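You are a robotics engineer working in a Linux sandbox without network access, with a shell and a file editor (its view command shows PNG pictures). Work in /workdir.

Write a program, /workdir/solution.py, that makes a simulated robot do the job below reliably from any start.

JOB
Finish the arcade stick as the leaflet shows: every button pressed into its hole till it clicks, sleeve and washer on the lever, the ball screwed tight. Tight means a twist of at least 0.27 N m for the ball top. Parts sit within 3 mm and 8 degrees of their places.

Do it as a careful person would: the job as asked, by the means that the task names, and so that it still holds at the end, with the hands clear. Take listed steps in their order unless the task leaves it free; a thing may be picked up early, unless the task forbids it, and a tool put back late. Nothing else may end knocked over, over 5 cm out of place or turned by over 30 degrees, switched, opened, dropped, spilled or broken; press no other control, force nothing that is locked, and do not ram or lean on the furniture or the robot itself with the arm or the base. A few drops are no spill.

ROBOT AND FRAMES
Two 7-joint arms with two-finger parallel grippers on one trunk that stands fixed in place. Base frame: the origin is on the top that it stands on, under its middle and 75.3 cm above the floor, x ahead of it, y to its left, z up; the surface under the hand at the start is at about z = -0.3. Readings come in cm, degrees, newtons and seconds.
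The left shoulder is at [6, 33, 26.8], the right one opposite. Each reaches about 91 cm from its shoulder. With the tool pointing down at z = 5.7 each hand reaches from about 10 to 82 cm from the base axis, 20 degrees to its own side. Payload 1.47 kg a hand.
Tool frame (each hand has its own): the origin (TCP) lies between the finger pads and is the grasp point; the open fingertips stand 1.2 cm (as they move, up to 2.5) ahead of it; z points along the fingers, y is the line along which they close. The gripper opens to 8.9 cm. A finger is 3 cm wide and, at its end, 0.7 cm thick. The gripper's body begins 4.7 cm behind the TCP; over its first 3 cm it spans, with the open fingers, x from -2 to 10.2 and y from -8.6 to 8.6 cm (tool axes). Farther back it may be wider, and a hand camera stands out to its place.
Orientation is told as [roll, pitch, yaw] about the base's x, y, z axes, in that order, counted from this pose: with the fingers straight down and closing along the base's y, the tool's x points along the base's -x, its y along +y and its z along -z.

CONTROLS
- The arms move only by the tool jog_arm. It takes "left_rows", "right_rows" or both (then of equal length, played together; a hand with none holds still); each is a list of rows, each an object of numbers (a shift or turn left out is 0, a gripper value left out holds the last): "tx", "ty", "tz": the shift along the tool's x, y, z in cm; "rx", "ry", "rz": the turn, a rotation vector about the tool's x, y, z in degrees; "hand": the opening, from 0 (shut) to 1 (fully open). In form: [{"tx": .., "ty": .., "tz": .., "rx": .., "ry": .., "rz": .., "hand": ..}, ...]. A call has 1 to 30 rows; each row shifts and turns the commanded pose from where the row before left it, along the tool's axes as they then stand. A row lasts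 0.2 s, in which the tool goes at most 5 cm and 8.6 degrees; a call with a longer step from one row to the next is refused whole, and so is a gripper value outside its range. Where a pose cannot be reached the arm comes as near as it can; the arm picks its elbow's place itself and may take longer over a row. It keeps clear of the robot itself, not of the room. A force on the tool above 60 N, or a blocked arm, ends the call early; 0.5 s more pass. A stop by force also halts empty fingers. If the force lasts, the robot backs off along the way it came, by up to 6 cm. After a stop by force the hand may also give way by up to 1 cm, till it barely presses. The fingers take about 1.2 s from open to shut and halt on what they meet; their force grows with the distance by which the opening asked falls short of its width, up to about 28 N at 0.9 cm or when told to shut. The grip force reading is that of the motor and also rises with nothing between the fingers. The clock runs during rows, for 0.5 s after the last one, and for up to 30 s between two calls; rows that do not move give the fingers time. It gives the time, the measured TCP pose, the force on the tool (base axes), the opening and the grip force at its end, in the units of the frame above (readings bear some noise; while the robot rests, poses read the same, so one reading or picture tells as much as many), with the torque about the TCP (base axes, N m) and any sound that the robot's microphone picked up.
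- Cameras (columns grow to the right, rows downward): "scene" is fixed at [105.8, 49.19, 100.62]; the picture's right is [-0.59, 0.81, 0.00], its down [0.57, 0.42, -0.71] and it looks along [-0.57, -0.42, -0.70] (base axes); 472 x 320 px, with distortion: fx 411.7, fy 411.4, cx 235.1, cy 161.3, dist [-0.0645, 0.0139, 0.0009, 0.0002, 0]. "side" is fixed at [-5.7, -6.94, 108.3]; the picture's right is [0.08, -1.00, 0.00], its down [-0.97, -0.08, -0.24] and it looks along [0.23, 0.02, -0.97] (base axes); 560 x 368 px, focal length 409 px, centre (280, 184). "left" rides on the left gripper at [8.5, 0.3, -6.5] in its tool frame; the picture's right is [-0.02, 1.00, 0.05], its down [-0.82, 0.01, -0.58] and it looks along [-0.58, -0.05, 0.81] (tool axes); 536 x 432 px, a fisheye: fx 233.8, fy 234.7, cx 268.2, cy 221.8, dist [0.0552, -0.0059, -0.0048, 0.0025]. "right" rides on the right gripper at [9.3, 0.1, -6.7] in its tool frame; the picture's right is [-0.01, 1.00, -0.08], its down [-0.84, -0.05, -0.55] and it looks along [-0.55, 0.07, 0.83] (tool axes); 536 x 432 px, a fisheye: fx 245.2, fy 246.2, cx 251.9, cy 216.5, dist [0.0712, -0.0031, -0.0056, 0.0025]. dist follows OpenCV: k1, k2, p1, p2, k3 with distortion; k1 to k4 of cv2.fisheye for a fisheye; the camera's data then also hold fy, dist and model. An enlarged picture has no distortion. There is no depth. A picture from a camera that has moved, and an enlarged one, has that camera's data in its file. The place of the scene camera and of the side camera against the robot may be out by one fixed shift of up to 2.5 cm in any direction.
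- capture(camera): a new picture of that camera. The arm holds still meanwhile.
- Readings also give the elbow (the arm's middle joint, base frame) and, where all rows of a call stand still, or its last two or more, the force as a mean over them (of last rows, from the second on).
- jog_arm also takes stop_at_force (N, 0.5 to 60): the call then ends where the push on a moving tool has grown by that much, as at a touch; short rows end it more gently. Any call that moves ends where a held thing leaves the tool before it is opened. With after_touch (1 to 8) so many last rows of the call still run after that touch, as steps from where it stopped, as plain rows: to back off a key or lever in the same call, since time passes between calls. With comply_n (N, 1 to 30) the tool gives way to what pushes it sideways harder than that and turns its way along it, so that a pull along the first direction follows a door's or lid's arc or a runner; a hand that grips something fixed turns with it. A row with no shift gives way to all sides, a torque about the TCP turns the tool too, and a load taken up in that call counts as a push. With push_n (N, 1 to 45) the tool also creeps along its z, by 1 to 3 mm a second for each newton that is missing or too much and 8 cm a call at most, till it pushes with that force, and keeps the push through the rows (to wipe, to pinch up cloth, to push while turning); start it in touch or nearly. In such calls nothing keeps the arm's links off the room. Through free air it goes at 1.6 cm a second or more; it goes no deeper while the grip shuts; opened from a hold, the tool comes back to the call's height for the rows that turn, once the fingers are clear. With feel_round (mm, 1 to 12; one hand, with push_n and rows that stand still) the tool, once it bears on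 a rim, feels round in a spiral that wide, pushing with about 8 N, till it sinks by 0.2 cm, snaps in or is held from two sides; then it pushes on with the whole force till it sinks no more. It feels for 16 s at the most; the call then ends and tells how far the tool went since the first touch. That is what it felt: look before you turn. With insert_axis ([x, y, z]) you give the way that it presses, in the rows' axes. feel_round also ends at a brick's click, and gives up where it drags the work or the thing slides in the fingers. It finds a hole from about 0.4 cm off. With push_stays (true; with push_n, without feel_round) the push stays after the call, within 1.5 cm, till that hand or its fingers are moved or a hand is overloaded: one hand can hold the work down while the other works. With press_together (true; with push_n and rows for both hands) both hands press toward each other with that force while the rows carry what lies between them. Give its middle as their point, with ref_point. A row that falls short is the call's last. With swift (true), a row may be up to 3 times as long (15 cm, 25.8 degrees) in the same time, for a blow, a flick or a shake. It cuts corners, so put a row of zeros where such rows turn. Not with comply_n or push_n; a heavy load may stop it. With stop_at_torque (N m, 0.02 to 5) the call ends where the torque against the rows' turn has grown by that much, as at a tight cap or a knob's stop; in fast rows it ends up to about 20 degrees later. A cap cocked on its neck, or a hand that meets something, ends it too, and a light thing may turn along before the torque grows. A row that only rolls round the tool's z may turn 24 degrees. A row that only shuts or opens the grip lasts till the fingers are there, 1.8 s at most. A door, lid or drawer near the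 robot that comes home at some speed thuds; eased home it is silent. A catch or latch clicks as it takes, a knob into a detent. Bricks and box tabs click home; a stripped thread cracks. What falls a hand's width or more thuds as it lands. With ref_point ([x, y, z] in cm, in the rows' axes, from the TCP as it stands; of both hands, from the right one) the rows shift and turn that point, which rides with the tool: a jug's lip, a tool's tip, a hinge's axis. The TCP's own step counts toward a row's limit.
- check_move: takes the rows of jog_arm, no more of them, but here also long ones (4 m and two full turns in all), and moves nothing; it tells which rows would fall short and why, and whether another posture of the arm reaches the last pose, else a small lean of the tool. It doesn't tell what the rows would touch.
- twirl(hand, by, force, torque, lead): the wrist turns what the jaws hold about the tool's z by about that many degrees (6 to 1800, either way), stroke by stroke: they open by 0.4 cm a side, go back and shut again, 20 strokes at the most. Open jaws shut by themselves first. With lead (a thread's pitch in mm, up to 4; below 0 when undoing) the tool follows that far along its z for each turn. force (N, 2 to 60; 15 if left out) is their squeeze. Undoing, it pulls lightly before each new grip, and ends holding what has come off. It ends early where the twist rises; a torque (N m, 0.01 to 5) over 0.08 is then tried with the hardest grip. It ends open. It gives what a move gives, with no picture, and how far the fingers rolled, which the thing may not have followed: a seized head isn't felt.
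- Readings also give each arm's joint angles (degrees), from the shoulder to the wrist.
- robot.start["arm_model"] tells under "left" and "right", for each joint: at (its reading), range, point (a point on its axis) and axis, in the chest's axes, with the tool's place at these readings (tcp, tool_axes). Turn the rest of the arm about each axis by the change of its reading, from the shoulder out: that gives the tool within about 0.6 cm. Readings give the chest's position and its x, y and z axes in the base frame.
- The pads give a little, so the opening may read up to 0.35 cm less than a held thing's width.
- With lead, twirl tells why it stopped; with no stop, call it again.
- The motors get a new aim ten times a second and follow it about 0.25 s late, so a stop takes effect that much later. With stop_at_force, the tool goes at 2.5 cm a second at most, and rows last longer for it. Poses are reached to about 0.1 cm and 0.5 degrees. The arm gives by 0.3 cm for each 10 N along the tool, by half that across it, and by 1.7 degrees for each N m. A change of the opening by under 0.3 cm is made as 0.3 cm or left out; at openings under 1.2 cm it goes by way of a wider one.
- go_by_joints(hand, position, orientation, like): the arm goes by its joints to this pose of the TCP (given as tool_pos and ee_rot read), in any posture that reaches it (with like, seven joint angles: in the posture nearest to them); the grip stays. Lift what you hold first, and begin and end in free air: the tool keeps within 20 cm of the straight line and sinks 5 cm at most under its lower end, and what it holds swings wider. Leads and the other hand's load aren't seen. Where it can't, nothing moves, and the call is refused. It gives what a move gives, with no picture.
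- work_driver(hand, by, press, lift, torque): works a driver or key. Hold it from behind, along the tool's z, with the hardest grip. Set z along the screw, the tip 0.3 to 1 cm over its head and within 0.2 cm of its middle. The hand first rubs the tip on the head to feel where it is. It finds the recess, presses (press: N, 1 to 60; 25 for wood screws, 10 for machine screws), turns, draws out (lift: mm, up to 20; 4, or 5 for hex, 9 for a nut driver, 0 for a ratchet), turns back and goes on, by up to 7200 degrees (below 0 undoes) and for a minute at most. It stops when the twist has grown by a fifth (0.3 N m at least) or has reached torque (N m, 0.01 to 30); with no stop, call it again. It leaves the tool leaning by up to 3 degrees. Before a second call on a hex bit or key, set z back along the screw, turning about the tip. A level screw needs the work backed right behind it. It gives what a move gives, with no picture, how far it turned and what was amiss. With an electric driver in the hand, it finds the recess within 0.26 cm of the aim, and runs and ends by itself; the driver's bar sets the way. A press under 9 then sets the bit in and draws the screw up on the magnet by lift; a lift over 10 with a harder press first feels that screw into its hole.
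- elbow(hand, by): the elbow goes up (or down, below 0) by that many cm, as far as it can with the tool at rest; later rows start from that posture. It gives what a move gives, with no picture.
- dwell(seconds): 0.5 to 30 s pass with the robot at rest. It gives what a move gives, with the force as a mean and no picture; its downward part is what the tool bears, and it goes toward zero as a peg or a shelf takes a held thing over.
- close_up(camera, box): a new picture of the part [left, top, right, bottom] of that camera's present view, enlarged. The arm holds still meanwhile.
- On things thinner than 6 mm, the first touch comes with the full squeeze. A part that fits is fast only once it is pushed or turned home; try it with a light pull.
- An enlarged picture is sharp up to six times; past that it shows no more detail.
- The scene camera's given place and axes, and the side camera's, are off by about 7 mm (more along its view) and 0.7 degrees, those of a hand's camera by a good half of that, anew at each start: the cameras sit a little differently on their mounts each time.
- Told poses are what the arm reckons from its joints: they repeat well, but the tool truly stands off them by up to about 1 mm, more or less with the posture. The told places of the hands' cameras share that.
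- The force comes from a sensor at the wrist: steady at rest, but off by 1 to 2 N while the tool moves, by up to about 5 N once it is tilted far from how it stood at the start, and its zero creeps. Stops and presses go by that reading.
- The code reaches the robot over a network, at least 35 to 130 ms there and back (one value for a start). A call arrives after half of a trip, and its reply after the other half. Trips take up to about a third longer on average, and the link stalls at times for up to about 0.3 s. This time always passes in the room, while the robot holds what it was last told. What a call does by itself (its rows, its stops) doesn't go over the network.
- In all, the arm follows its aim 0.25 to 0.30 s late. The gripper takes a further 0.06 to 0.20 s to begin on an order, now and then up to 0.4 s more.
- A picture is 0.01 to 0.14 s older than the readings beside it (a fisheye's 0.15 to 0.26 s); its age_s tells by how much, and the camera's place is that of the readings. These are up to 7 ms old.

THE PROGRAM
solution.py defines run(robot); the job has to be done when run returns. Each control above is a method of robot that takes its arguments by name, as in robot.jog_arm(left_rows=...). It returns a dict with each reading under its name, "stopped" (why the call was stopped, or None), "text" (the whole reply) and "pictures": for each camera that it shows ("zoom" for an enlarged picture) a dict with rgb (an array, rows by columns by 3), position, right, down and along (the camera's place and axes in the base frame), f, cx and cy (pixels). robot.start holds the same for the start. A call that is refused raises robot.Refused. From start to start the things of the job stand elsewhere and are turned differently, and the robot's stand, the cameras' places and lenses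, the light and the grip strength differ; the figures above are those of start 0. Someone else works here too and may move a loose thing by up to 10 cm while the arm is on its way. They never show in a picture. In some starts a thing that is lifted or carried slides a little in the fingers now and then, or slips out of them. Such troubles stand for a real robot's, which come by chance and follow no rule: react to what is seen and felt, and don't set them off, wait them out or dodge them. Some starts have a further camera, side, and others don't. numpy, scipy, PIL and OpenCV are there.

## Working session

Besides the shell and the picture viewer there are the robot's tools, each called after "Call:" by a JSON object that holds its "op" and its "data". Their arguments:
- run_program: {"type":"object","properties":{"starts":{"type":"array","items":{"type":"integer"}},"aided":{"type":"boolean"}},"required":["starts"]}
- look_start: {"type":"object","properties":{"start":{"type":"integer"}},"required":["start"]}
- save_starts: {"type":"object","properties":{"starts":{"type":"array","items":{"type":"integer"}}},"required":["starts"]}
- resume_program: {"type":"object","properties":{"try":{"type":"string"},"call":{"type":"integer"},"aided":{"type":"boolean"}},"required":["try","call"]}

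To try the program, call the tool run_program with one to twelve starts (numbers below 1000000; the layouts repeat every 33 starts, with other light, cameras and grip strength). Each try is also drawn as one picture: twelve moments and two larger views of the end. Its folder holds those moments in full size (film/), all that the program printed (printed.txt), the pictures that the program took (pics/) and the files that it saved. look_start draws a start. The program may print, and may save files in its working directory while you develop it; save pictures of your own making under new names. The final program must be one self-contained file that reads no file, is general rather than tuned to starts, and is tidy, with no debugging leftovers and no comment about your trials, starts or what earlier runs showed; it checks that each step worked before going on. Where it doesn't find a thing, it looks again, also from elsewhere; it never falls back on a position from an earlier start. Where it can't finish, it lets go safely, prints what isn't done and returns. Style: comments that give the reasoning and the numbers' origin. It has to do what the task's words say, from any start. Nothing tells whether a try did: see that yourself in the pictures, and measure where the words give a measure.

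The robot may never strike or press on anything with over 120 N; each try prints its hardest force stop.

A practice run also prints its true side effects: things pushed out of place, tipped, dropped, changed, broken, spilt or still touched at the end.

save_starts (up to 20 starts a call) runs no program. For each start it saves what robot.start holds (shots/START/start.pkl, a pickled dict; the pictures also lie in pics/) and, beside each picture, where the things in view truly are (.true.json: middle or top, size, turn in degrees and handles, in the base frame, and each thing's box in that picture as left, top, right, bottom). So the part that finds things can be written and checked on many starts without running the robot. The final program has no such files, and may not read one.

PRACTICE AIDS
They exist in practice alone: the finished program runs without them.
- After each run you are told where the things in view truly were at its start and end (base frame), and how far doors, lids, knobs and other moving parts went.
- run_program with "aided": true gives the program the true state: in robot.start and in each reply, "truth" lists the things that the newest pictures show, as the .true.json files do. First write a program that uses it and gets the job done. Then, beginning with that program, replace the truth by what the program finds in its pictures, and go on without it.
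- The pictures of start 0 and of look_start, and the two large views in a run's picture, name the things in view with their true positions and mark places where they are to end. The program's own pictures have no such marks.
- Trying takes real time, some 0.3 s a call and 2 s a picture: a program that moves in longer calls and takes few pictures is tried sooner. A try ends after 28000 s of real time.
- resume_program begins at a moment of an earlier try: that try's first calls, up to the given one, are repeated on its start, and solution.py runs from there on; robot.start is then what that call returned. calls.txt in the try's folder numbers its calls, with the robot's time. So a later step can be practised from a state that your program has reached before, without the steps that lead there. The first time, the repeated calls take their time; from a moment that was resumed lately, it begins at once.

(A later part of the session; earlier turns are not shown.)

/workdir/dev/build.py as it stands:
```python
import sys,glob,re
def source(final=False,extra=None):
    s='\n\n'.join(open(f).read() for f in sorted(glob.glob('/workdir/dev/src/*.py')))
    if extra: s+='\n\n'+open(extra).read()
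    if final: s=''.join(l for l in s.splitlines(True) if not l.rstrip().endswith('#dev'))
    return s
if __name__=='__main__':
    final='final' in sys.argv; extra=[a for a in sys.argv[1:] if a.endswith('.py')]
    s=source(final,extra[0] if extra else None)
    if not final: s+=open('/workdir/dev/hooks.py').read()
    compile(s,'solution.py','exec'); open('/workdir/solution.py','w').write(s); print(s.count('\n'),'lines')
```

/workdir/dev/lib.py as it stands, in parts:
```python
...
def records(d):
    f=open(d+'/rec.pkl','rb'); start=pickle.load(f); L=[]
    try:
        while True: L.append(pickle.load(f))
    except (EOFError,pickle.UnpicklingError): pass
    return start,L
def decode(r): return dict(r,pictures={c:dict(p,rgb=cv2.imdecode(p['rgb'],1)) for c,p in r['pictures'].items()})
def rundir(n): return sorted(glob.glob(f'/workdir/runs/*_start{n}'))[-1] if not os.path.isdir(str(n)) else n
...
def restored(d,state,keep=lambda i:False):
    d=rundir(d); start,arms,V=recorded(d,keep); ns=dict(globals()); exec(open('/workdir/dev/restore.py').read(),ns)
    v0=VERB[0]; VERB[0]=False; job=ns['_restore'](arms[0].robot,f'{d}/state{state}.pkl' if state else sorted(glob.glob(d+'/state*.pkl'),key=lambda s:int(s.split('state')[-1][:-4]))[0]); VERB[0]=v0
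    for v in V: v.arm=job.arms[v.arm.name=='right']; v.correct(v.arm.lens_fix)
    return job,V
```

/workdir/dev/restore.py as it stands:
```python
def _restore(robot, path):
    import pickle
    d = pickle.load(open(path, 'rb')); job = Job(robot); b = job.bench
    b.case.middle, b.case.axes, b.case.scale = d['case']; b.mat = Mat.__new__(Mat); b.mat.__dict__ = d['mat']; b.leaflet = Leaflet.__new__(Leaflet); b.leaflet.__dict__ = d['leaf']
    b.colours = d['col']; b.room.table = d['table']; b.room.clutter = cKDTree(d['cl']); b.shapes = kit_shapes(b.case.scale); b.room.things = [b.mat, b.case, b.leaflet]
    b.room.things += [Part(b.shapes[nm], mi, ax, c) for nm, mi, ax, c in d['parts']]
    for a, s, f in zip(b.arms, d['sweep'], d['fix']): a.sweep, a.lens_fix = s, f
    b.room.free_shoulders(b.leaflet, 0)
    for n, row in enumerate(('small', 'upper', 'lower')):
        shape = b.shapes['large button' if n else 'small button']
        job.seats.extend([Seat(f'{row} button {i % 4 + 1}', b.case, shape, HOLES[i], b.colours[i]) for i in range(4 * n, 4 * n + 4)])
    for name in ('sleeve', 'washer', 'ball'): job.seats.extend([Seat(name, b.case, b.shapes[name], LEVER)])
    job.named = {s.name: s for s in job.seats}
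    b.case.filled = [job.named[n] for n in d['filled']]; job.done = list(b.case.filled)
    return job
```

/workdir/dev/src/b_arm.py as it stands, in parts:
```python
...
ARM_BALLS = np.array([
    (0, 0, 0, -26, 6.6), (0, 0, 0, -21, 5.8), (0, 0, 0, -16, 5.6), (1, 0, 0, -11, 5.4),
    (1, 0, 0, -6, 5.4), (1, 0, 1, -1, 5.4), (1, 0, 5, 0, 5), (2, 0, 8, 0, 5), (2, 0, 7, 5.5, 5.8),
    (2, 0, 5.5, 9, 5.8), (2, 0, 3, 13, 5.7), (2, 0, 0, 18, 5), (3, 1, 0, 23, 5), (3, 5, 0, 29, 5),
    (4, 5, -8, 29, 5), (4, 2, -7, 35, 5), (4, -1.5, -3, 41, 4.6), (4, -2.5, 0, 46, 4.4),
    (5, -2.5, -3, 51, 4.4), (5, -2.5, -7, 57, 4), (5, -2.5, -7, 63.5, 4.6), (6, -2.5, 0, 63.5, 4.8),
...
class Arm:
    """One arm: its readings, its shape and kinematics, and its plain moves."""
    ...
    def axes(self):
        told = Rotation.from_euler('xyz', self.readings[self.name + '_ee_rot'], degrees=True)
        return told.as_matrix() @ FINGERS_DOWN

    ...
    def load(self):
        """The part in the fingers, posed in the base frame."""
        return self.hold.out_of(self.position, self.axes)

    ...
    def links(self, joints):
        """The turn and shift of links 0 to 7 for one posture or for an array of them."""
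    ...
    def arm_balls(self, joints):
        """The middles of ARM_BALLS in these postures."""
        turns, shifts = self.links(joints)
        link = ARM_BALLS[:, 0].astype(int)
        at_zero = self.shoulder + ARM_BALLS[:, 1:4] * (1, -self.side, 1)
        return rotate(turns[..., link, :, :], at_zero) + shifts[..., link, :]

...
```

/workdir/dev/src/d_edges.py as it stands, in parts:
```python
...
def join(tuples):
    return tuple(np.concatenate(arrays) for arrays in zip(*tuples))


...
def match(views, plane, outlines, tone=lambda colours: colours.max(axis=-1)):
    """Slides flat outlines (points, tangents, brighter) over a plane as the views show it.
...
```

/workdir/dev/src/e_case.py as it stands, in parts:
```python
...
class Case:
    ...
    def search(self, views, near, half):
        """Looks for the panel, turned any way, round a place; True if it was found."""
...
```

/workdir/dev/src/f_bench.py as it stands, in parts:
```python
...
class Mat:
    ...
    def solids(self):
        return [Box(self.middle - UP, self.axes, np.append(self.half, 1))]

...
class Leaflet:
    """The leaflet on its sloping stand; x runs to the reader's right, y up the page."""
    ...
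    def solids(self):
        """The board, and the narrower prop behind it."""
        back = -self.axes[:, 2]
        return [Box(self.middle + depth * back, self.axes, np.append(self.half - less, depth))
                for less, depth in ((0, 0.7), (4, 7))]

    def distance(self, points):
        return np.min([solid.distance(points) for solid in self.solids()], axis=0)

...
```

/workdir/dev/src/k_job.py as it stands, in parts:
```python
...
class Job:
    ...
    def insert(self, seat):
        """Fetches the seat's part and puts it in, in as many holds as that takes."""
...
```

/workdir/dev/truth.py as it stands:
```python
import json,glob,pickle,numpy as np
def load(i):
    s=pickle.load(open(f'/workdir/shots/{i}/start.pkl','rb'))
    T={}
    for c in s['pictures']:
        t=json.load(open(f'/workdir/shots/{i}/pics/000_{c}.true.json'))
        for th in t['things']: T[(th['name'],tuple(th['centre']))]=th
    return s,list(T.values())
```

View /workdir/dev/m.png

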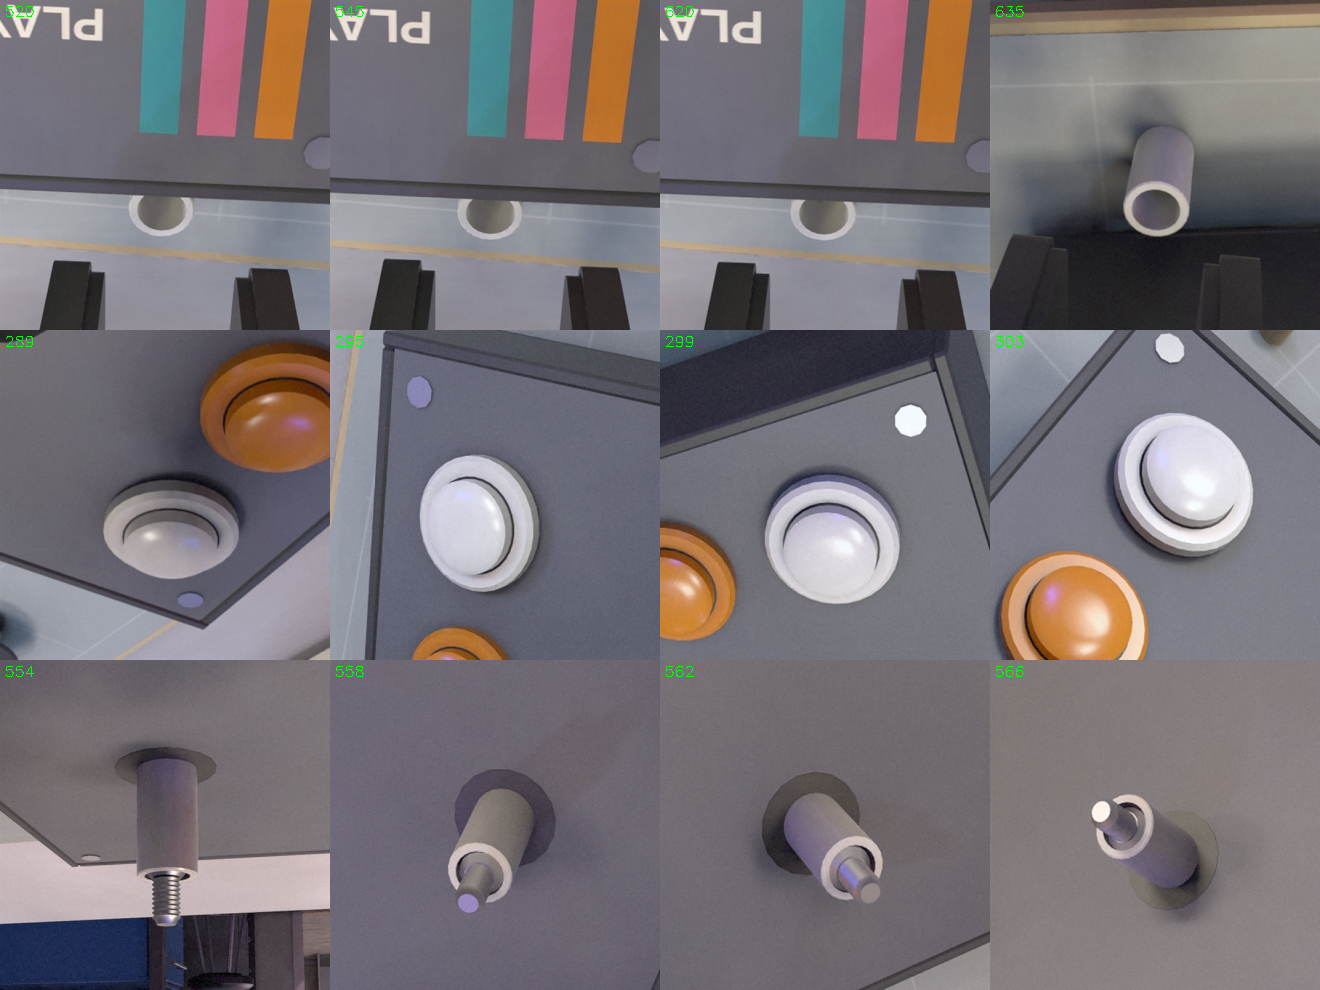

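```bash
cd /workdir/dev; export OMP_NUM_THREADS=1; cat t_j.py; cat t_lean2.py | head -30; cat > /tmp/t.py <<'EOF'
import sys; sys.path.insert(0,'/workdir/dev')
from lib import *
job,V=restored(3029,0); b=job.bench; arm=job.arms[1]
start,L=records(rundir(3029))
for i in range(80,150):
    name,k,r,dt,w=L[i]
    if name in('jog_arm','go_by_joints') and not isinstance(r,str) and (k.get('hand')=='right' or 'right_rows' in k):
        q=np.array(r['right_joint angles']); g=b.leaflet.solids()[0].distance(arm.arm_balls(q))-ARM_BALLS[:,4]
        print(i+1,name[:3],np.round(k.get('like',0)),q.round(),np.round(r['right_tool_pos']),g[5:13].round(1),'LEAN' if 'leant' in r['text'] else '')
start,L=records(rundir(3015)); print(L[570][2]['text'][-700:], L[570][2]['right_wrist_force'])
EOF
python3 /tmp/t.py
```

```text
from lib import *
# joints and modelled gaps to the leaflet for a range of calls
d=rundir(sys.argv[1]); a,b=int(sys.argv[2]),int(sys.argv[3]); job,_=restored(d,int(sys.argv[4]) if len(sys.argv)>4 else 0); start,L=records(d); l=job.bench.leaflet
print('leaflet',l.middle,l.half,l.axes[:,2],[x.sweep for x in job.arms],[x.swivels for x in job.arms])
for i in range(a,b+1):
    n,k,r,dt,w=L[i-1]
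    if isinstance(r,str) or n in('capture','close_up'): continue
    h=k.get('hand') or ('left' if 'left_rows' in k else 'right'); arm=job.arms[h=='right']; q=np.array(r[h+'_joint angles'])
    g=l.solids()[0].distance(arm.arm_balls(q))-ARM_BALLS[:,4]
    print(i,n[:6],h[0],w[-3:-1],q.round(),'like',np.round(k.get('like',[])),'pos',np.round(r[h+'_tool_pos']),'gap %.1f ball %d'%(g.min(),g.argmin()))
from lib import *
import re
B=np.array([(0,8,0),(0,7.5,3),(0,7,6),(0,5.5,9),(0,4,12),(0,2,15),(0,0,18)])
for d in sorted(glob.glob('/workdir/runs/01[2-5]_*')):
    fs=sorted(glob.glob(d+'/state*.pkl'))
    if not fs: continue
    start,arms,_=recorded(d,lambda i:False); _,L=records(d)
    S=pickle.load(open(fs[0],'rb')); lf=Leaflet.__new__(Leaflet); lf.__dict__.update(S['leaf']); box=lf.solids()[0]
    print('==',d[-14:],'half',lf.half,'top',(lf.middle+lf.half[1]*lf.axes[:,1])[2]-S['table'],'scale',round(S['case'][2],3))
    for a in arms:
        rows=[]
        for i,(name,k,r,dt,where) in enumerate(L):
            if isinstance(r,str) or name in('capture','close_up'): continue
            if not (k.get('hand')==a.name or a.name+'_rows' in k): continue
            q=np.array(r[a.name+'_joint angles']); t,s=a.links(q); P=(a.shoulder+B*(1,-a.side,1))@t[2].T+s[2]; g=box.distance(P)-5
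            m=re.search(a.name+r' .* leant on something, up to (\d+)',r['text'])
            rows.append((round(g.min(),2),int(g.argmin()),i+1,int(m[1]) if m else 0,round(q[0]),round(q[1])))
        rows.sort(); print('  ',a.name,[r for r in rows if r[3]][:9]); print('      free',[r for r in rows if not r[3]][:4])
84 go_ [ -16.  -55.   12.  129.   21.   99. -126.] [ -12.  -54.   11.  129.   19.   98. -123.] [ 28. -25.  41.] [ 6.7  4.4  2.5  1.3  3.1  7.  13.  16.8] 
85 jog 0 [ -12.  -54.   10.  129.   19.   97. -124.] [ 28. -25.  41.] [ 6.7  4.4  2.5  1.3  3.1  7.  13.  16.8] 
88 jog 0 [ -14.  -41.   17.  122.   21.   89. -121.] [ 35. -22.  41.] [ 6.7  4.4  2.7  2.2  4.1  8.  13.9 17.8] 
99 go_ [ -38.  -27.    0.  116.   18.  104. -157.] [ -35.  -28.   -2.  117.   17.  104. -155.] [ 32. -44.  39.] [ 6.9  5.8  5.1  4.7  5.7  8.4 13.5 17.7] 
100 jog 0 [ -35.  -28.   -3.  117.   17.  104. -155.] [ 32. -44.  39.] [ 6.9  5.8  5.1  4.7  5.7  8.4 13.6 17.8] 
103 jog 0 [ -34.  -40.    2.  125.   21.  106. -149.] [ 29. -36.  39.] [ 6.9  5.7  5.   3.5  3.9  6.4 11.5 15.6] 
113 go_ [-42. -54.   0. 131.  14.  98. -23.] [-40. -54.  -1. 132.  13.  97. -22.] [ 25. -42.  40.] [ 7.   6.1  5.7  2.7  1.9  3.5  8.3 12.2] 
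114 jog 0 [-40. -54.  -1. 132.  13.  98. -22.] [ 25. -42.  40.] [ 7.   6.1  5.7  2.7  1.9  3.5  8.3 12.3] 
117 jog 0 [-40. -60. -11. 132.   6. 104. -28.] [ 18. -45.  40.] [ 7.   6.2  5.8  2.3  1.1  2.5  7.3 11.3] LEAN
125 go_ [-16.   3.  15.  86. -13.  96. 119.] [-17.   4.  16.  85. -13.  97. 119.] [ 52. -40.  40.] [ 6.7  4.6  3.   5.7  8.5 12.6 18.6 22.9] LEAN
126 jog 0 [-17.   3.  16.  86. -13.  96. 119.] [ 52. -40.  40.] [ 6.7  4.6  3.   5.6  8.4 12.5 18.5 22.8] 
129 jog 0 [-20.  10.  12.  77. -15.  96. 111.] [ 55. -47.  40.] [ 6.8  4.8  3.4  6.4  9.3 13.4 19.5 23.9] 
135 go_ [-16.   0.  25.  86.  -0.  95.  83.] [-12.   0.  21.  86.   0.  95.  83.] [ 52. -26.  42.] [ 6.7  4.4  2.6  5.   7.9 12.1 18.2 22.4] 
136 jog 0 [-12.  -0.  21.  86.  -0.  94.  84.] [ 52. -26.  42.] [ 6.7  4.4  2.5  5.   7.9 12.1 18.2 22.4] 
139 jog 0 [ -6.  19.  23.  62.  -8. 100.  90.] [ 59. -23.  42.] [ 6.7  4.1  1.9  5.5  8.8 13.4 19.7 23.9] 
148 go_ [-65. -20.   0.  55.   0. 130.   0.] [-63. -20.  -1.  56.  -1. 130.   1.] [ 15. -53.  67.] [ 7.3  7.9  8.4  8.4  8.7 10.1 13.9 18.3] 
149 jog 0 [-63. -19.  -1.  54.  -1. 131.   1.] [ 15. -53.  67.] [ 7.3  7.8  8.4  8.5  8.8 10.3 14.2 18.5] 

left_joint angles: [-12.8, -19.8, -52.2, 55.3, -0.2, 129.7, 0.1]
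left_elbow: [-1.7, 35.49, 55.53]
right_tool_pos: [54.44, 18.81, 7.95]
right_ee_rot: [-12.7, -0.3, 130.1]
right_wrist_force: [-3.0, -2.6, 3.9]
right_torque: [-0.12, 0.0, -0.02]
right_grip_width: 0.0
right_gripper_force: 22.3
right_joint angles: [47.5, 47.7, -0.4, 75.4, -1.4, 44.3, 98.1]
right_elbow: [23.1, -14.4, 42.59]
right joints allow a turn about the tool's z of: [100.0, -300.0]
chest position: [0.0, 0.02, 26.8]
chest axes: [[1.0, 0.0, 0.0], [0.0, 1.0, 0.0], [0.0, 0.0, 1.0]]
heard: snap
stops so far: 1
stopped in row 4 (right hand): the arm was blocked (hand on something outside); the commanded pose is now the measured one [-3.0, -2.6, 3.9]
```

```bash
cd /workdir/dev; python3 - <<'EOF'
import glob,re,ast
for d in sorted(glob.glob('/workdir/runs/02[3-9]_*/log.txt')):
    prev=[];out=[]
    for l in open(d):
        m=re.match(r'\[\d+\] push (\d+) (\[.*?\]) (\[.*?\]) (\[.*?\]) (\d+)',l)
        if m: prev.append((int(m[1]),ast.literal_eval(m[2])[2],ast.literal_eval(m[3])[2],int(m[5])))
        elif '] press' in l and prev: out.append('%d/%d/%.1f%s'%(prev[-1][1],prev[-1][3],-prev[-1][2],'' if 'True' in l else '!')); prev=[]
    print(d.split('/')[3][4:],' '.join(out))
EOF
```

```text
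start123 
start156 34/42/1.9 20/55/1.5 24/38/1.3 33/36/1.9 22/47/1.4 43/59/3.4 12/42/0.8 27/64/2.4 42/50/2.6 40/47/2.5 22/45/1.5 39/44/2.4
start35 46/53/3.2 46/52/3.1 28/59/2.3 36/62/3.0 38/59/2.9 30/56/2.3 43/62/3.6 38/55/2.8 37/60/2.9 42/62/3.6 34/64/3.0 29/58/2.3
start37 13/44/0.8 22/49/1.5 10/48/0.8 22/46/1.4 12/48/0.8 10/50/0.8 10/53/0.8 11/52/0.8 9/51/0.8 10/53/0.8 20/56/1.6 11/55/0.8
start40 19/59/1.6 19/57/1.6 9/56/0.8 9/58/0.8 18/65/1.6 20/62/1.6 21/59/1.6 19/62/1.6 30/59/2.4 20/60/1.6 18/64/1.6 9/65/0.8
start43 40/37/2.2 33/70/3.4 41/31/2.2 40/28/2.0 41/34/2.1 42/65/3.8 41/28/2.1 35/67/3.2 38/33/2.1 36/61/3.0 42/27/2.0 41/23/2.0
start59 15/34/0.8 18/57/1.6 10/56/0.8 11/54/0.8 13/38/0.8 19/62/1.6 13/42/0.8 21/45/1.4 26/68/2.6 11/42/0.8
start60 37/59/3.0 28/56/2.2 40/47/2.5 39/45/2.4 29/63/2.4 39/47/2.5 38/44/2.4 30/55/2.2 22/47/1.4 44/45/2.9 22/42/1.4 24/39/1.4
start80 15/34/0.8 10/63/0.8 16/31/0.8 16/30/0.8 23/39/1.3 9/62/0.8 10/59/0.8 14/35/0.8 13/42/0.8 9/62/0.8 9/58/0.8 13/39/0.8
start94 28/63/2.4 24/34/1.3 34/67/3.2 24/30/1.2 22/41/1.4 33/38/1.8 23/36/1.3 22/34/1.3 15/71/1.7 22/41/1.3 23/39/1.4 25/38/1.4
start40 19/59/1.6
start46 14/34/0.8 18/31/0.8 18/28/0.8 18/25/0.8 14/38/0.8 15/34/0.8 15/32/0.8 16/30/0.8 13/40/0.8 13/37/0.8 14/35/0.8 16/33/0.8
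start54 22/49/1.5 10/48/0.8 8/61/0.8 18/64/1.7 20/55/1.5 19/61/1.6 21/52/1.5 21/52/1.5 19/62/1.6 19/57/1.5 27/66/2.5 15/69/1.7
start59 14/34/0.8 8/57/0.8 20/56/1.5 11/54/0.8 14/38/0.8 12/39/0.8 12/42/0.8 22/45/1.4 23/40/1.3 12/42/0.8 18/64/1.6 22/47/1.4
start62 12/52/0.8 12/51/0.8 11/47/0.8 10/56/0.8 11/57/0.8 9/55/0.8 12/58/0.8 10/60/0.8 9/60/0.8 11/57/0.8 10/60/0.8 11/53/0.8
start63 27/63/2.4 12/45/0.8 35/66/3.2 12/41/0.8 29/52/2.1 38/49/2.5 32/47/2.0 33/46/2.0 29/55/2.1 37/52/2.7 22/50/1.5 30/49/2.0
start42 23/44/1.4 22/44/1.4 12/44/0.8 23/44/1.4 31/51/2.1 21/49/1.5 31/49/2.0 21/50/1.5 21/54/1.6 31/53/2.1 27/65/2.5 29/53/2.1
start45 19/58/1.6 31/48/2.0 22/45/1.4 13/43/0.8 28/64/2.3 21/52/1.5 43/49/3.0 31/48/2.0 42/68/3.9 17/68/1.6 21/52/1.5 25/71/2.6
start48 
start50 37/49/2.5 39/47/2.6 46/45/2.9 43/54/3.2 44/49/3.0 39/51/2.6 39/50/2.6 43/57/3.4 44/57/3.4 38/53/2.7 37/53/2.7 46/53/3.2
start51 38/52/2.7 40/50/2.6 43/64/3.8 38/46/2.4 20/58/1.6 42/66/3.8 20/53/1.5 44/52/3.1 37/61/3.1 34/69/3.4 44/56/3.4 36/55/2.8
start52 11/51/0.8 10/54/0.8 11/47/0.8 14/45/0.8 8/56/0.8 20/53/1.5 9/60/0.8 21/50/1.5 20/59/1.6 30/61/2.3 18/63/1.6 19/54/1.5
start56 12/50/0.8 12/48/0.8 14/45/0.8 8/63/0.8 10/55/0.8 11/51/0.8 10/65/0.8 18/67/1.7 10/57/0.8 10/54/0.8 11/53/0.8 7/70/0.8
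start64 42/68/3.9 31/41/1.9 39/38/2.2 33/72/3.5 39/48/2.6 31/44/1.9 40/42/2.4 39/41/2.3 39/51/2.6 40/48/2.5 36/45/2.4 39/44/2.4
start65 11/45/0.8 18/62/1.6 18/63/1.6 23/37/1.4 21/49/1.5 8/66/0.8 32/42/1.9 40/40/2.3 21/51/1.5 22/48/1.5 23/45/1.5 23/43/1.4
start69 40/51/2.6 38/49/2.6 38/47/2.5 46/45/2.8 36/56/2.8 42/62/3.5 27/64/2.4 38/50/2.6 44/59/3.5 42/56/3.3 37/55/2.8 43/54/3.2
start72 36/55/2.7 38/53/2.7 46/51/3.1 29/55/2.1 38/54/2.8 29/55/2.1 39/57/2.9 31/53/2.1 38/58/2.9 44/58/3.4 36/57/2.9 36/63/3.1
start92 40/33/2.2 39/57/2.9
start3004 14/37/0.8 8/68/0.8 17/32/0.8 17/29/0.8 13/42/0.8
start3008 
start3010 18/59/1.6 29/57/2.2 20/55/1.5 19/58/1.6 36/64/3.1 36/61/3.0 36/59/3.0 27/62/2.4 38/59/2.9 29/59/2.3 36/63/3.1 27/64/2.5
start3015 43/58/3.4 38/48/2.5 40/45/2.5 41/43/2.5 43/64/3.7 38/52/2.6 38/49/2.5 40/48/2.5 41/68/3.9 37/55/2.7 38/52/2.7 50/51/3.4!
start3023 20/55/1.6 30/54/2.1 18/63/1.6 19/50/1.5 20/61/1.6 28/58/2.2 20/56/1.5 25/69/2.5 35/64/3.1 27/67/2.5 25/69/2.5 15/71/1.7
start3025 39/52/2.8 37/50/2.6 41/66/3.8 41/46/2.5 43/57/3.4 37/54/2.8 38/52/2.7 46/51/3.2 33/71/3.5 38/57/2.9 33/73/3.6 38/54/2.7
start3027 13/42/0.8 14/40/0.8 11/58/0.8 9/60/0.8 12/47/0.8 19/59/1.6 12/42/0.8 19/64/1.7 9/50/0.8 11/47/0.8 11/45/0.8 11/44/0.8
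start3029 32/33/1.8 29/57/2.3 30/56/2.2 40/43/2.4 40/38/2.3 40/39/2.3 37/42/2.3 42/45/2.5 35/68/3.3 24/42/1.4 35/64/3.1 29/47/2.0
start3031 18/63/1.6 15/34/0.8 14/32/0.8 13/30/0.8 13/41/0.8 14/38/0.8 13/36/0.8 14/35/0.8 12/44/0.8 23/41/1.4 13/39/0.8 14/38/0.8
start48 11/53/0.8 21/51/1.5 11/50/0.8 18/66/1.6 27/64/2.4 20/56/1.5 17/67/1.7 38/53/2.7 26/67/2.5 20/59/1.6 29/58/2.2 19/57/1.6
start56 11/50/0.8 11/48/0.8 14/45/0.8 7/63/0.8 12/54/0.8 10/51/0.8 9/65/0.8 18/67/1.7 10/57/0.8 10/54/0.8 11/53/0.8 8/70/0.8
start92 39/34/2.1 44/57/3.4 30/56/2.2 38/54/2.8 41/37/2.3 38/39/2.2 39/42/2.4 31/45/2.0 35/68/3.2 33/41/1.9 35/64/3.1 39/47/2.5
```

```bash
cd /workdir/dev; export OMP_NUM_THREADS=1; cat > t_lean3.py <<'EOF'
from lib import *
import re
out=[]
for d in sorted(glob.glob('/workdir/runs/0[12]*_*')):
    fs=sorted(glob.glob(d+'/state*.pkl'),key=lambda s:int(s.split('state')[-1][:-4]))
    if not fs or not os.path.exists(d+'/rec.pkl'): continue
    S=pickle.load(open(fs[0],'rb')); lf=Leaflet.__new__(Leaflet); lf.__dict__.update(S['leaf'])
    if lf.half[1]<15.6: lf.middle=lf.middle+(15.6-lf.half[1])*lf.axes[:,1]; lf.half[1]=15.6
    box=lf.solids()[0]
    if min(box.distance(np.array([6,s*33,26.8])) for s in(1,-1))>24: continue
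    start,L=records(d); st=dict(start)
    class R:
        def capture(s,camera): return decode([l for l in L if l[0]=='capture' and l[1]['camera']==camera][0][2])
    R.start=start; arms=[Arm(R(),n,st) for n in('left','right')]
    for a in arms:
        rows=[]
        for i,(name,k,r,dt,where) in enumerate(L):
            if isinstance(r,str) or name in('capture','close_up'): continue
            if not (k.get('hand')==a.name or a.name+'_rows' in k): continue
            q=np.array(r[a.name+'_joint angles']); g=box.distance(a.arm_balls(q))-ARM_BALLS[:,4]
            m=re.search(a.name+r' .* leant on something, up to (\d+)',r['text'])
            # nearest leaflet point in link 2's frame
            t,s=a.links(q); j=7+g[7:12].argmin(); P=a.arm_balls(q)[j]; c=box.middle+box.axes@np.clip((P-box.middle)@box.axes,-box.half,box.half); c=((c-s[2])@t[2]-a.shoulder)*(1,-a.side,1)
            rows.append((g[9:12].min(),i+1,name[0],int(m[1]) if m else 0,q[:3].round(),g[7:12].round(1),c.round(1),'tour' if 'tour' in where else ''))
        rows.sort(key=lambda r:r[0])
        for r in [r for r in rows if r[3]][:4]+[r for r in rows if not r[3] and r[0]<3.2][:2]: print(d[14:],a.name[0],*r[1:],flush=True)
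EOF
timeout 560 python3 t_lean3.py
```

```text
014_start77 l 596 j 0 [10. 63. -0.] [7.5 2.5 0.9 0.8 4.6] [ 6.3  2.9 11.4] 
014_start77 l 597 j 0 [10. 63. -0.] [7.5 2.5 0.9 0.9 4.6] [ 6.4  2.9 11.4] 
014_start90 l 80 g 6 [-62. -20.  -1.] [-1.1  1.3  4.8  9.5 16. ] [-3.  10.6  0.1] tour
014_start90 l 1260 j 0 [-78. -61.  60.] [ 0.8 -1.4  1.   4.7 10.1] [-3.5  9.4  4.5] 
014_start90 l 677 g 0 [-77. -61.  60.] [ 0.8 -1.4  1.   4.8 10.2] [-3.5  9.4  4.4] 
014_start90 r 390 j 0 [41. 68.  0.] [13.8  8.2  5.4  3.   3.1] [ 8.2  2.5 16. ] 
014_start90 r 391 j 0 [41. 68.  0.] [13.8  8.2  5.4  3.   3.1] [ 8.2  2.5 16. ] 
015_start104 l 437 j 0 [ 4. 55.  5.] [7.8 3.2 1.9 2.1 5.7] [7.5 3.9 9.5] 
015_start104 l 438 j 0 [ 4. 55.  5.] [7.8 3.2 1.9 2.1 5.7] [7.5 3.9 9.5] 
015_start110 l 576 j 48 [10. 62. -2.] [ 3.6 -0.7 -0.9  1.5  7.2] [4.7 5.1 8. ] 
015_start110 l 577 j 47 [10. 62. -2.] [ 3.6 -0.6 -0.9  1.5  7.2] [4.8 5.1 8. ] 
015_start110 l 575 j 33 [10. 60. -2.] [ 3.6 -0.5 -0.6  1.8  7.4] [5.  5.1 7.8] 
015_start110 l 572 g 25 [10. 59. -0.] [ 3.5 -0.4 -0.5  2.   7.7] [5.1 5.1 7.6] 
015_start110 l 500 j 0 [18. 52. -4.] [4.6 1.1 1.1 2.8 7.9] [6.6 4.2 7.6] 
015_start110 l 501 j 0 [18. 52. -4.] [4.6 1.1 1.1 2.9 7.9] [6.6 4.2 7.6] 
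015_start34 l 175 j 0 [-11. -65.   6.] [ 2.4  0.4  2.   6.  12.1] [-3.5 12.   6.4] tour
015_start34 l 184 g 0 [-17. -58.   2.] [ 3.   0.8  2.1  5.7 11.6] [-4.9 11.2  6.8] tour
015_start58 l 549 j 52 [ 4. 60. -1.] [ 3.  -1.2 -1.1  1.9  7.8] [4.4 6.9 6.6] 
015_start58 l 548 j 52 [ 3. 60. -0.] [ 3.  -1.3 -1.1  2.   7.9] [4.4 6.9 6.6] 
015_start58 l 239 j 25 [-3. 58.  2.] [ 2.2 -1.5 -0.7  2.9  8.9] [4.2 7.7 5.8] 
015_start58 l 240 j 25 [-3. 58.  2.] [ 2.2 -1.5 -0.7  2.9  8.9] [4.2 7.7 5.8] 
015_start58 l 235 g 0 [-2. 54.  2.] [ 2.2 -1.1 -0.1  3.4  9.4] [4.7 7.7 5.5] 
015_start58 l 236 j 0 [-2. 54.  2.] [ 2.2 -1.1 -0.1  3.4  9.4] [4.7 7.7 5.5] 
015_start74 r 89 g 0 [-21. -77.   6.] [ 3.6  0.3  1.   4.5 10.2] [-3.  11.8  7.9] tour
015_start74 r 90 j 0 [-21. -77.   6.] [ 3.6  0.4  1.   4.5 10.2] [-3.  11.8  7.9] tour
022_start123 l 350 j 0 [11. 44.  3.] [ 4.1  1.7  2.5  5.2 10.5] [7.5 7.3 5.2] 
022_start123 l 351 j 0 [11. 44.  3.] [ 4.1  1.7  2.5  5.2 10.5] [7.5 7.3 5.2] 
022_start53 l 304 j 0 [ 2. 65.  5.] [9.8 4.4 2.2 2.  5.1] [ 6.6  6.9 14.1] 
022_start53 l 305 j 0 [ 2. 65.  5.] [9.8 4.4 2.2 2.  5.1] [ 6.6  6.9 14.1] 
022_start91 l 524 j 0 [ 30.  56. -35.] [6.5 2.2 1.1 1.6 5.9] [6.5 3.3 8.3] 
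022_start91 l 525 j 0 [ 30.  56. -35.] [6.5 2.2 1.1 1.6 5.9] [6.5 3.3 8.3] 
024_start156 l 559 g 6 [ 35. -22. -97.] [ 3.5  6.   8.8 12.5 18.1] [ 6.5  4.1 -3.9] 
024_start156 l 357 j 0 [ 38.  49. -32.] [3.9 1.  1.4 3.4 8.5] [6.  3.8 5. ] 
024_start156 l 356 j 0 [ 38.  49. -32.] [3.9 1.  1.4 3.4 8.6] [6.  3.8 5. ] 
024_start35 l 342 j 0 [14. 66. -0.] [10.1  4.7  2.3  1.1  3.3] [ 6.8  3.1 13.8] 
024_start35 l 343 j 0 [14. 66. -0.] [10.1  4.7  2.3  1.2  3.3] [ 6.8  3.  13.8] 
024_start37 l 216 j 0 [19. 61.  1.] [8.1 3.3 2.  2.8 6.8] [ 7.2  7.7 11. ] 
024_start37 l 217 j 0 [19. 61.  1.] [8.1 3.3 2.  2.8 6.8] [ 7.2  7.7 11. ] 
024_start37 r 445 j 0 [29. 38. -2.] [ 3.   1.5  2.9  6.3 12.1] [7.  8.9 4.7] 
024_start37 r 446 j 0 [29. 38. -2.] [ 3.   1.5  2.9  6.3 12.1] [7.  8.9 4.7] 
024_start40 r 612 t 17 [ 83.  54. -78.] [16.  11.8  9.7  7.7  7.9] [10.6 -5.2 12.5] 
024_start40 r 414 j 0 [27. 63.  2.] [8.7 4.2 3.1 4.  8.2] [ 6.9  9.8 12.5] 
024_start40 r 415 j 0 [27. 63.  2.] [8.7 4.2 3.1 4.  8.2] [ 6.9  9.8 12.5] 
024_start59 r 87 g 61 [-31. -62.   4.] [5.4 2.  1.3 3.3 8.4] [-5.6  9.6 10.5] tour
024_start59 r 1456 g 0 [-20. -56.  -2.] [ 4.1  1.9  2.5  5.6 11.1] [-5.8 11.6  7.7] tour
024_start59 r 1457 j 0 [-20. -56.  -2.] [ 4.1  1.9  2.5  5.6 11.1] [-5.8 11.6  7.7] tour
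024_start60 l 516 j 0 [ 4. 47. -2.] [5.  1.7 2.  3.7 8.5] [7.4 6.8 6.6] 
024_start60 l 517 j 0 [ 4. 47. -2.] [5.  1.7 2.  3.7 8.5] [7.4 6.8 6.6] 
024_start94 l 460 j 0 [45. 46.  2.] [ 5.7  2.4  2.5  5.  10.2] [7.9 7.9 7.7] 
024_start94 l 461 j 0 [45. 46.  2.] [ 5.7  2.4  2.5  5.  10.2] [7.9 7.9 7.7] 
025_start46 l 51 j 0 [-74. -59.   0.] [7.8 3.9 2.4 3.1 7.2] [-7.2  7.9 12.1] tour
025_start54 l 515 j 0 [11. 54.  2.] [8.  3.5 2.3 3.  6.8] [8.1 5.2 9.8] 
025_start54 l 516 j 0 [11. 54.  2.] [8.  3.5 2.3 3.  6.8] [8.1 5.2 9.8] 
025_start59 r 120 j 38 [-37. -61. -10.] [5.4 1.7 0.5 2.1 7.1] [-5.6  7.9 10.7] tour
025_start59 r 128 g 30 [-19.   6.  18.] [ 3.3  5.9  8.6 12.7 18.6] [-6.2 10.6 -4.7] tour
025_start59 r 116 g 0 [-36. -55.  -1.] [5.3 2.2 1.4 3.2 8.2] [-6.7  8.1  9.9] tour
025_start59 r 117 j 0 [-36. -55.  -1.] [5.3 2.2 1.4 3.2 8.2] [-6.7  8.1  9.9] tour
025_start62 l 542 j 0 [25. 61. -1.] [7.3 2.4 0.9 1.2 5.4] [6.6 4.5 9.7] 
025_start62 l 543 j 0 [25. 61. -1.] [7.3 2.4 1.  1.3 5.4] [6.6 4.5 9.7] 
025_start62 r 343 j 0 [ 34.  54. -35.] [6.1 2.4 2.2 4.3 9.3] [7.2 8.8 9.4] 
025_start62 r 344 j 0 [ 34.  54. -35.] [6.1 2.4 2.2 4.3 9.3] [7.2 8.8 9.4] 
025_start63 l 488 j 0 [18. 56. -2.] [4.9 1.2 1.2 3.9 9.4] [5.9 9.3 8.7] 
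025_start63 l 489 j 0 [18. 56. -2.] [4.9 1.2 1.2 3.9 9.4] [5.9 9.3 8.7] 
026_start42 l 346 j 0 [18. 52. -2.] [6.9 3.  2.5 3.3 6.9] [8.3 5.1 8.3] 
026_start42 l 347 j 0 [18. 52. -2.] [6.9 3.  2.5 3.3 6.9] [8.3 5.1 8.3] 
026_start45 l 463 j 0 [22. 58.  3.] [5.5 1.4 0.9 2.7 7.8] [6.6 6.7 9.3] 
026_start45 l 464 j 0 [22. 58.  3.] [5.5 1.4 0.9 2.7 7.8] [6.6 6.7 9.3] 
026_start51 l 227 j 0 [ 4. 63. -1.] [9.2 4.  2.  1.4 3.8] [ 7.1  2.7 13.2] 
026_start51 l 228 j 0 [ 4. 63. -1.] [9.2 4.  2.  1.4 3.8] [ 7.1  2.7 13.2] 
026_start52 r 249 j 0 [19. 62.  2.] [8.1 3.1 1.5 1.8 5.7] [ 6.9  6.6 11.1] 
026_start52 r 250 j 0 [19. 62.  2.] [8.1 3.1 1.5 1.8 5.7] [ 6.9  6.6 11.1] 
026_start56 l 538 j 0 [-9. 46. -0.] [5.9 2.8 2.9 4.3 8.6] [8.4 7.8 7.1] 
026_start56 l 539 j 0 [-9. 46. -0.] [5.9 2.8 2.9 4.3 8.6] [8.4 7.8 7.1] 
026_start64 l 434 j 0 [ 54.  57. -41.] [6.  1.9 1.1 2.  5.6] [6.1 2.4 7.6] 
026_start64 l 435 j 0 [ 54.  57. -41.] [6.  1.9 1.1 2.  5.6] [6.1 2.4 7.6] 
026_start65 l 394 j 0 [26. 62.  1.] [10.1  4.8  2.4  1.2  3.2] [ 6.7  1.7 13. ] 
026_start65 l 395 j 0 [26. 62.  1.] [10.1  4.8  2.4  1.2  3.2] [ 6.7  1.7 13. ] 
026_start69 l 232 j 0 [12. 54.  3.] [4.2 0.6 0.7 2.9 8.2] [6.2 5.7 6.3] 
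026_start69 l 233 j 0 [12. 54.  3.] [4.2 0.6 0.7 2.9 8.2] [6.2 5.7 6.3] 
026_start72 l 535 j 0 [23. 61.  3.] [9.9 4.9 2.7 1.8 4.1] [ 7.4  1.7 12.9] 
026_start72 l 536 j 0 [23. 61.  3.] [9.9 4.9 2.7 1.9 4.1] [ 7.4  1.7 12.8] 
026_start92 r 119 j 0 [-48. -57. -10.] [6.5 3.1 1.6 2.2 6.5] [-7.1  5.9 11.1] tour
026_start92 r 509 g 0 [-20. -56.  -2.] [ 3.3  1.1  1.9  5.4 11.1] [-5.  11.2  7.5] tour
029_start3010 r 425 j 0 [28. 63.  1.] [8.9 4.3 3.1 3.9 8. ] [ 7.1  9.5 12.7] 
029_start3010 r 424 j 0 [28. 63.  1.] [8.9 4.3 3.1 3.9 8. ] [ 7.1  9.5 12.7] 
029_start3015 l 365 j 0 [23. 58.  1.] [5.4 1.3 0.8 2.6 7.7] [6.5 6.5 9.1] 
029_start3015 l 366 j 0 [23. 58.  1.] [5.4 1.3 0.8 2.6 7.7] [6.5 6.5 9.1] 
029_start3023 l 320 j 0 [ 4. 66.  0.] [10.   4.5  2.2  1.7  4.4] [ 6.6  6.1 14.1] 
029_start3023 l 319 j 0 [ 4. 65.  0.] [10.1  4.6  2.2  1.7  4.4] [ 6.6  6.1 14.1] 
029_start3025 l 617 j 0 [31. 58.  3.] [11.7  6.6  4.3  2.9  4.3] [ 8.5  1.9 13.1] 
029_start3025 l 618 j 0 [31. 58.  3.] [11.7  6.6  4.3  2.9  4.4] [ 8.6  1.9 13.1] 
029_start3027 l 355 j 0 [ 38.  50. -33.] [5.5 2.2 2.1 3.4 8. ] [7.  2.8 6.9] 
029_start3027 l 356 j 0 [ 38.  50. -33.] [5.5 2.2 2.1 3.4 8. ] [7.1 2.8 6.8] 
029_start3029 r 117 j 27 [-40. -60. -11.] [5.8 2.3 1.1 2.5 7.3] [-6.4  7.5 10.7] tour
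029_start3029 r 125 g 22 [-17.   4.  16.] [ 3.   5.7  8.5 12.6 18.6] [-5.9 11.2 -4.4] tour
029_start3029 r 113 g 0 [-40. -54.  -1.] [5.7 2.7 1.9 3.5 8.3] [-7.3  7.7 10. ] tour
029_start3029 r 114 j 0 [-40. -54.  -1.] [5.7 2.7 1.9 3.5 8.3] [-7.3  7.7  9.9] tour
029_start3031 l 406 j 0 [29. 64.  2.] [ 6.   2.1  2.4  5.3 10.7] [ 4.8 12.1  9.2] 
029_start3031 l 407 j 0 [29. 64.  2.] [ 6.   2.1  2.4  5.3 10.7] [ 4.8 12.1  9.2] 
029_start48 l 216 j 0 [ 1. 55.  2.] [8.9 4.2 2.7 2.7 5.3] [ 8.3  2.7 12.1] 
029_start48 l 217 j 0 [ 1. 55.  2.] [8.9 4.2 2.7 2.7 5.3] [ 8.3  2.7 12.1] 
029_start56 l 679 j 0 [-10.  46.   2.] [5.4 2.2 2.4 3.9 8.2] [7.8 7.9 7. ] 
029_start56 l 680 j 0 [-10.  46.   2.] [5.4 2.2 2.4 3.9 8.2] [7.8 7.9 7. ] 
029_start92 r 119 j 0 [-47. -57. -10.] [6.5 3.1 1.6 2.1 6.4] [-7.1  5.7 11.1] tour
029_start92 r 115 g 0 [-46. -53.   0.] [6.4 3.4 2.2 3.  7.3] [-7.8  5.8 10.5] tour
```

```bash
cd /workdir/dev; ls ../runs/029_start3029/film ../runs/029_start3029/pics | head -30; python3 -c "
import cv2,glob,numpy as np
d='/workdir/runs/029_start3029/'
fs=sorted(glob.glob(d+'film/*'))[:2]+glob.glob(d+'pics/000_s*.png')
ims=[cv2.resize(cv2.imread(f),(760,510),interpolation=cv2.INTER_CUBIC) for f in fs]; ims+=[ims[0]*0]*(4-len(ims))
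cv2.imwrite('m.png',np.vstack([np.hstack(ims[:2]),np.hstack(ims[2:4])]))"
```

```text
../runs/029_start3029/film:
00_0s.png
01_46s.png
02_69s.png
03_138s.png
04_179s.png
05_254s.png
06_314s.png
07_434s.png
08_537s.png
09_740s.png
10_868s.png
11_1012s.png

../runs/029_start3029/pics:
000_left.json
000_left.png
000_right.json
000_right.png
000_scene.json
000_scene.png
000_side.json
000_side.png
001_left.json
001_left.png
002_right.json
002_right.png
010_left.json
010_left.png
013_left.json
```

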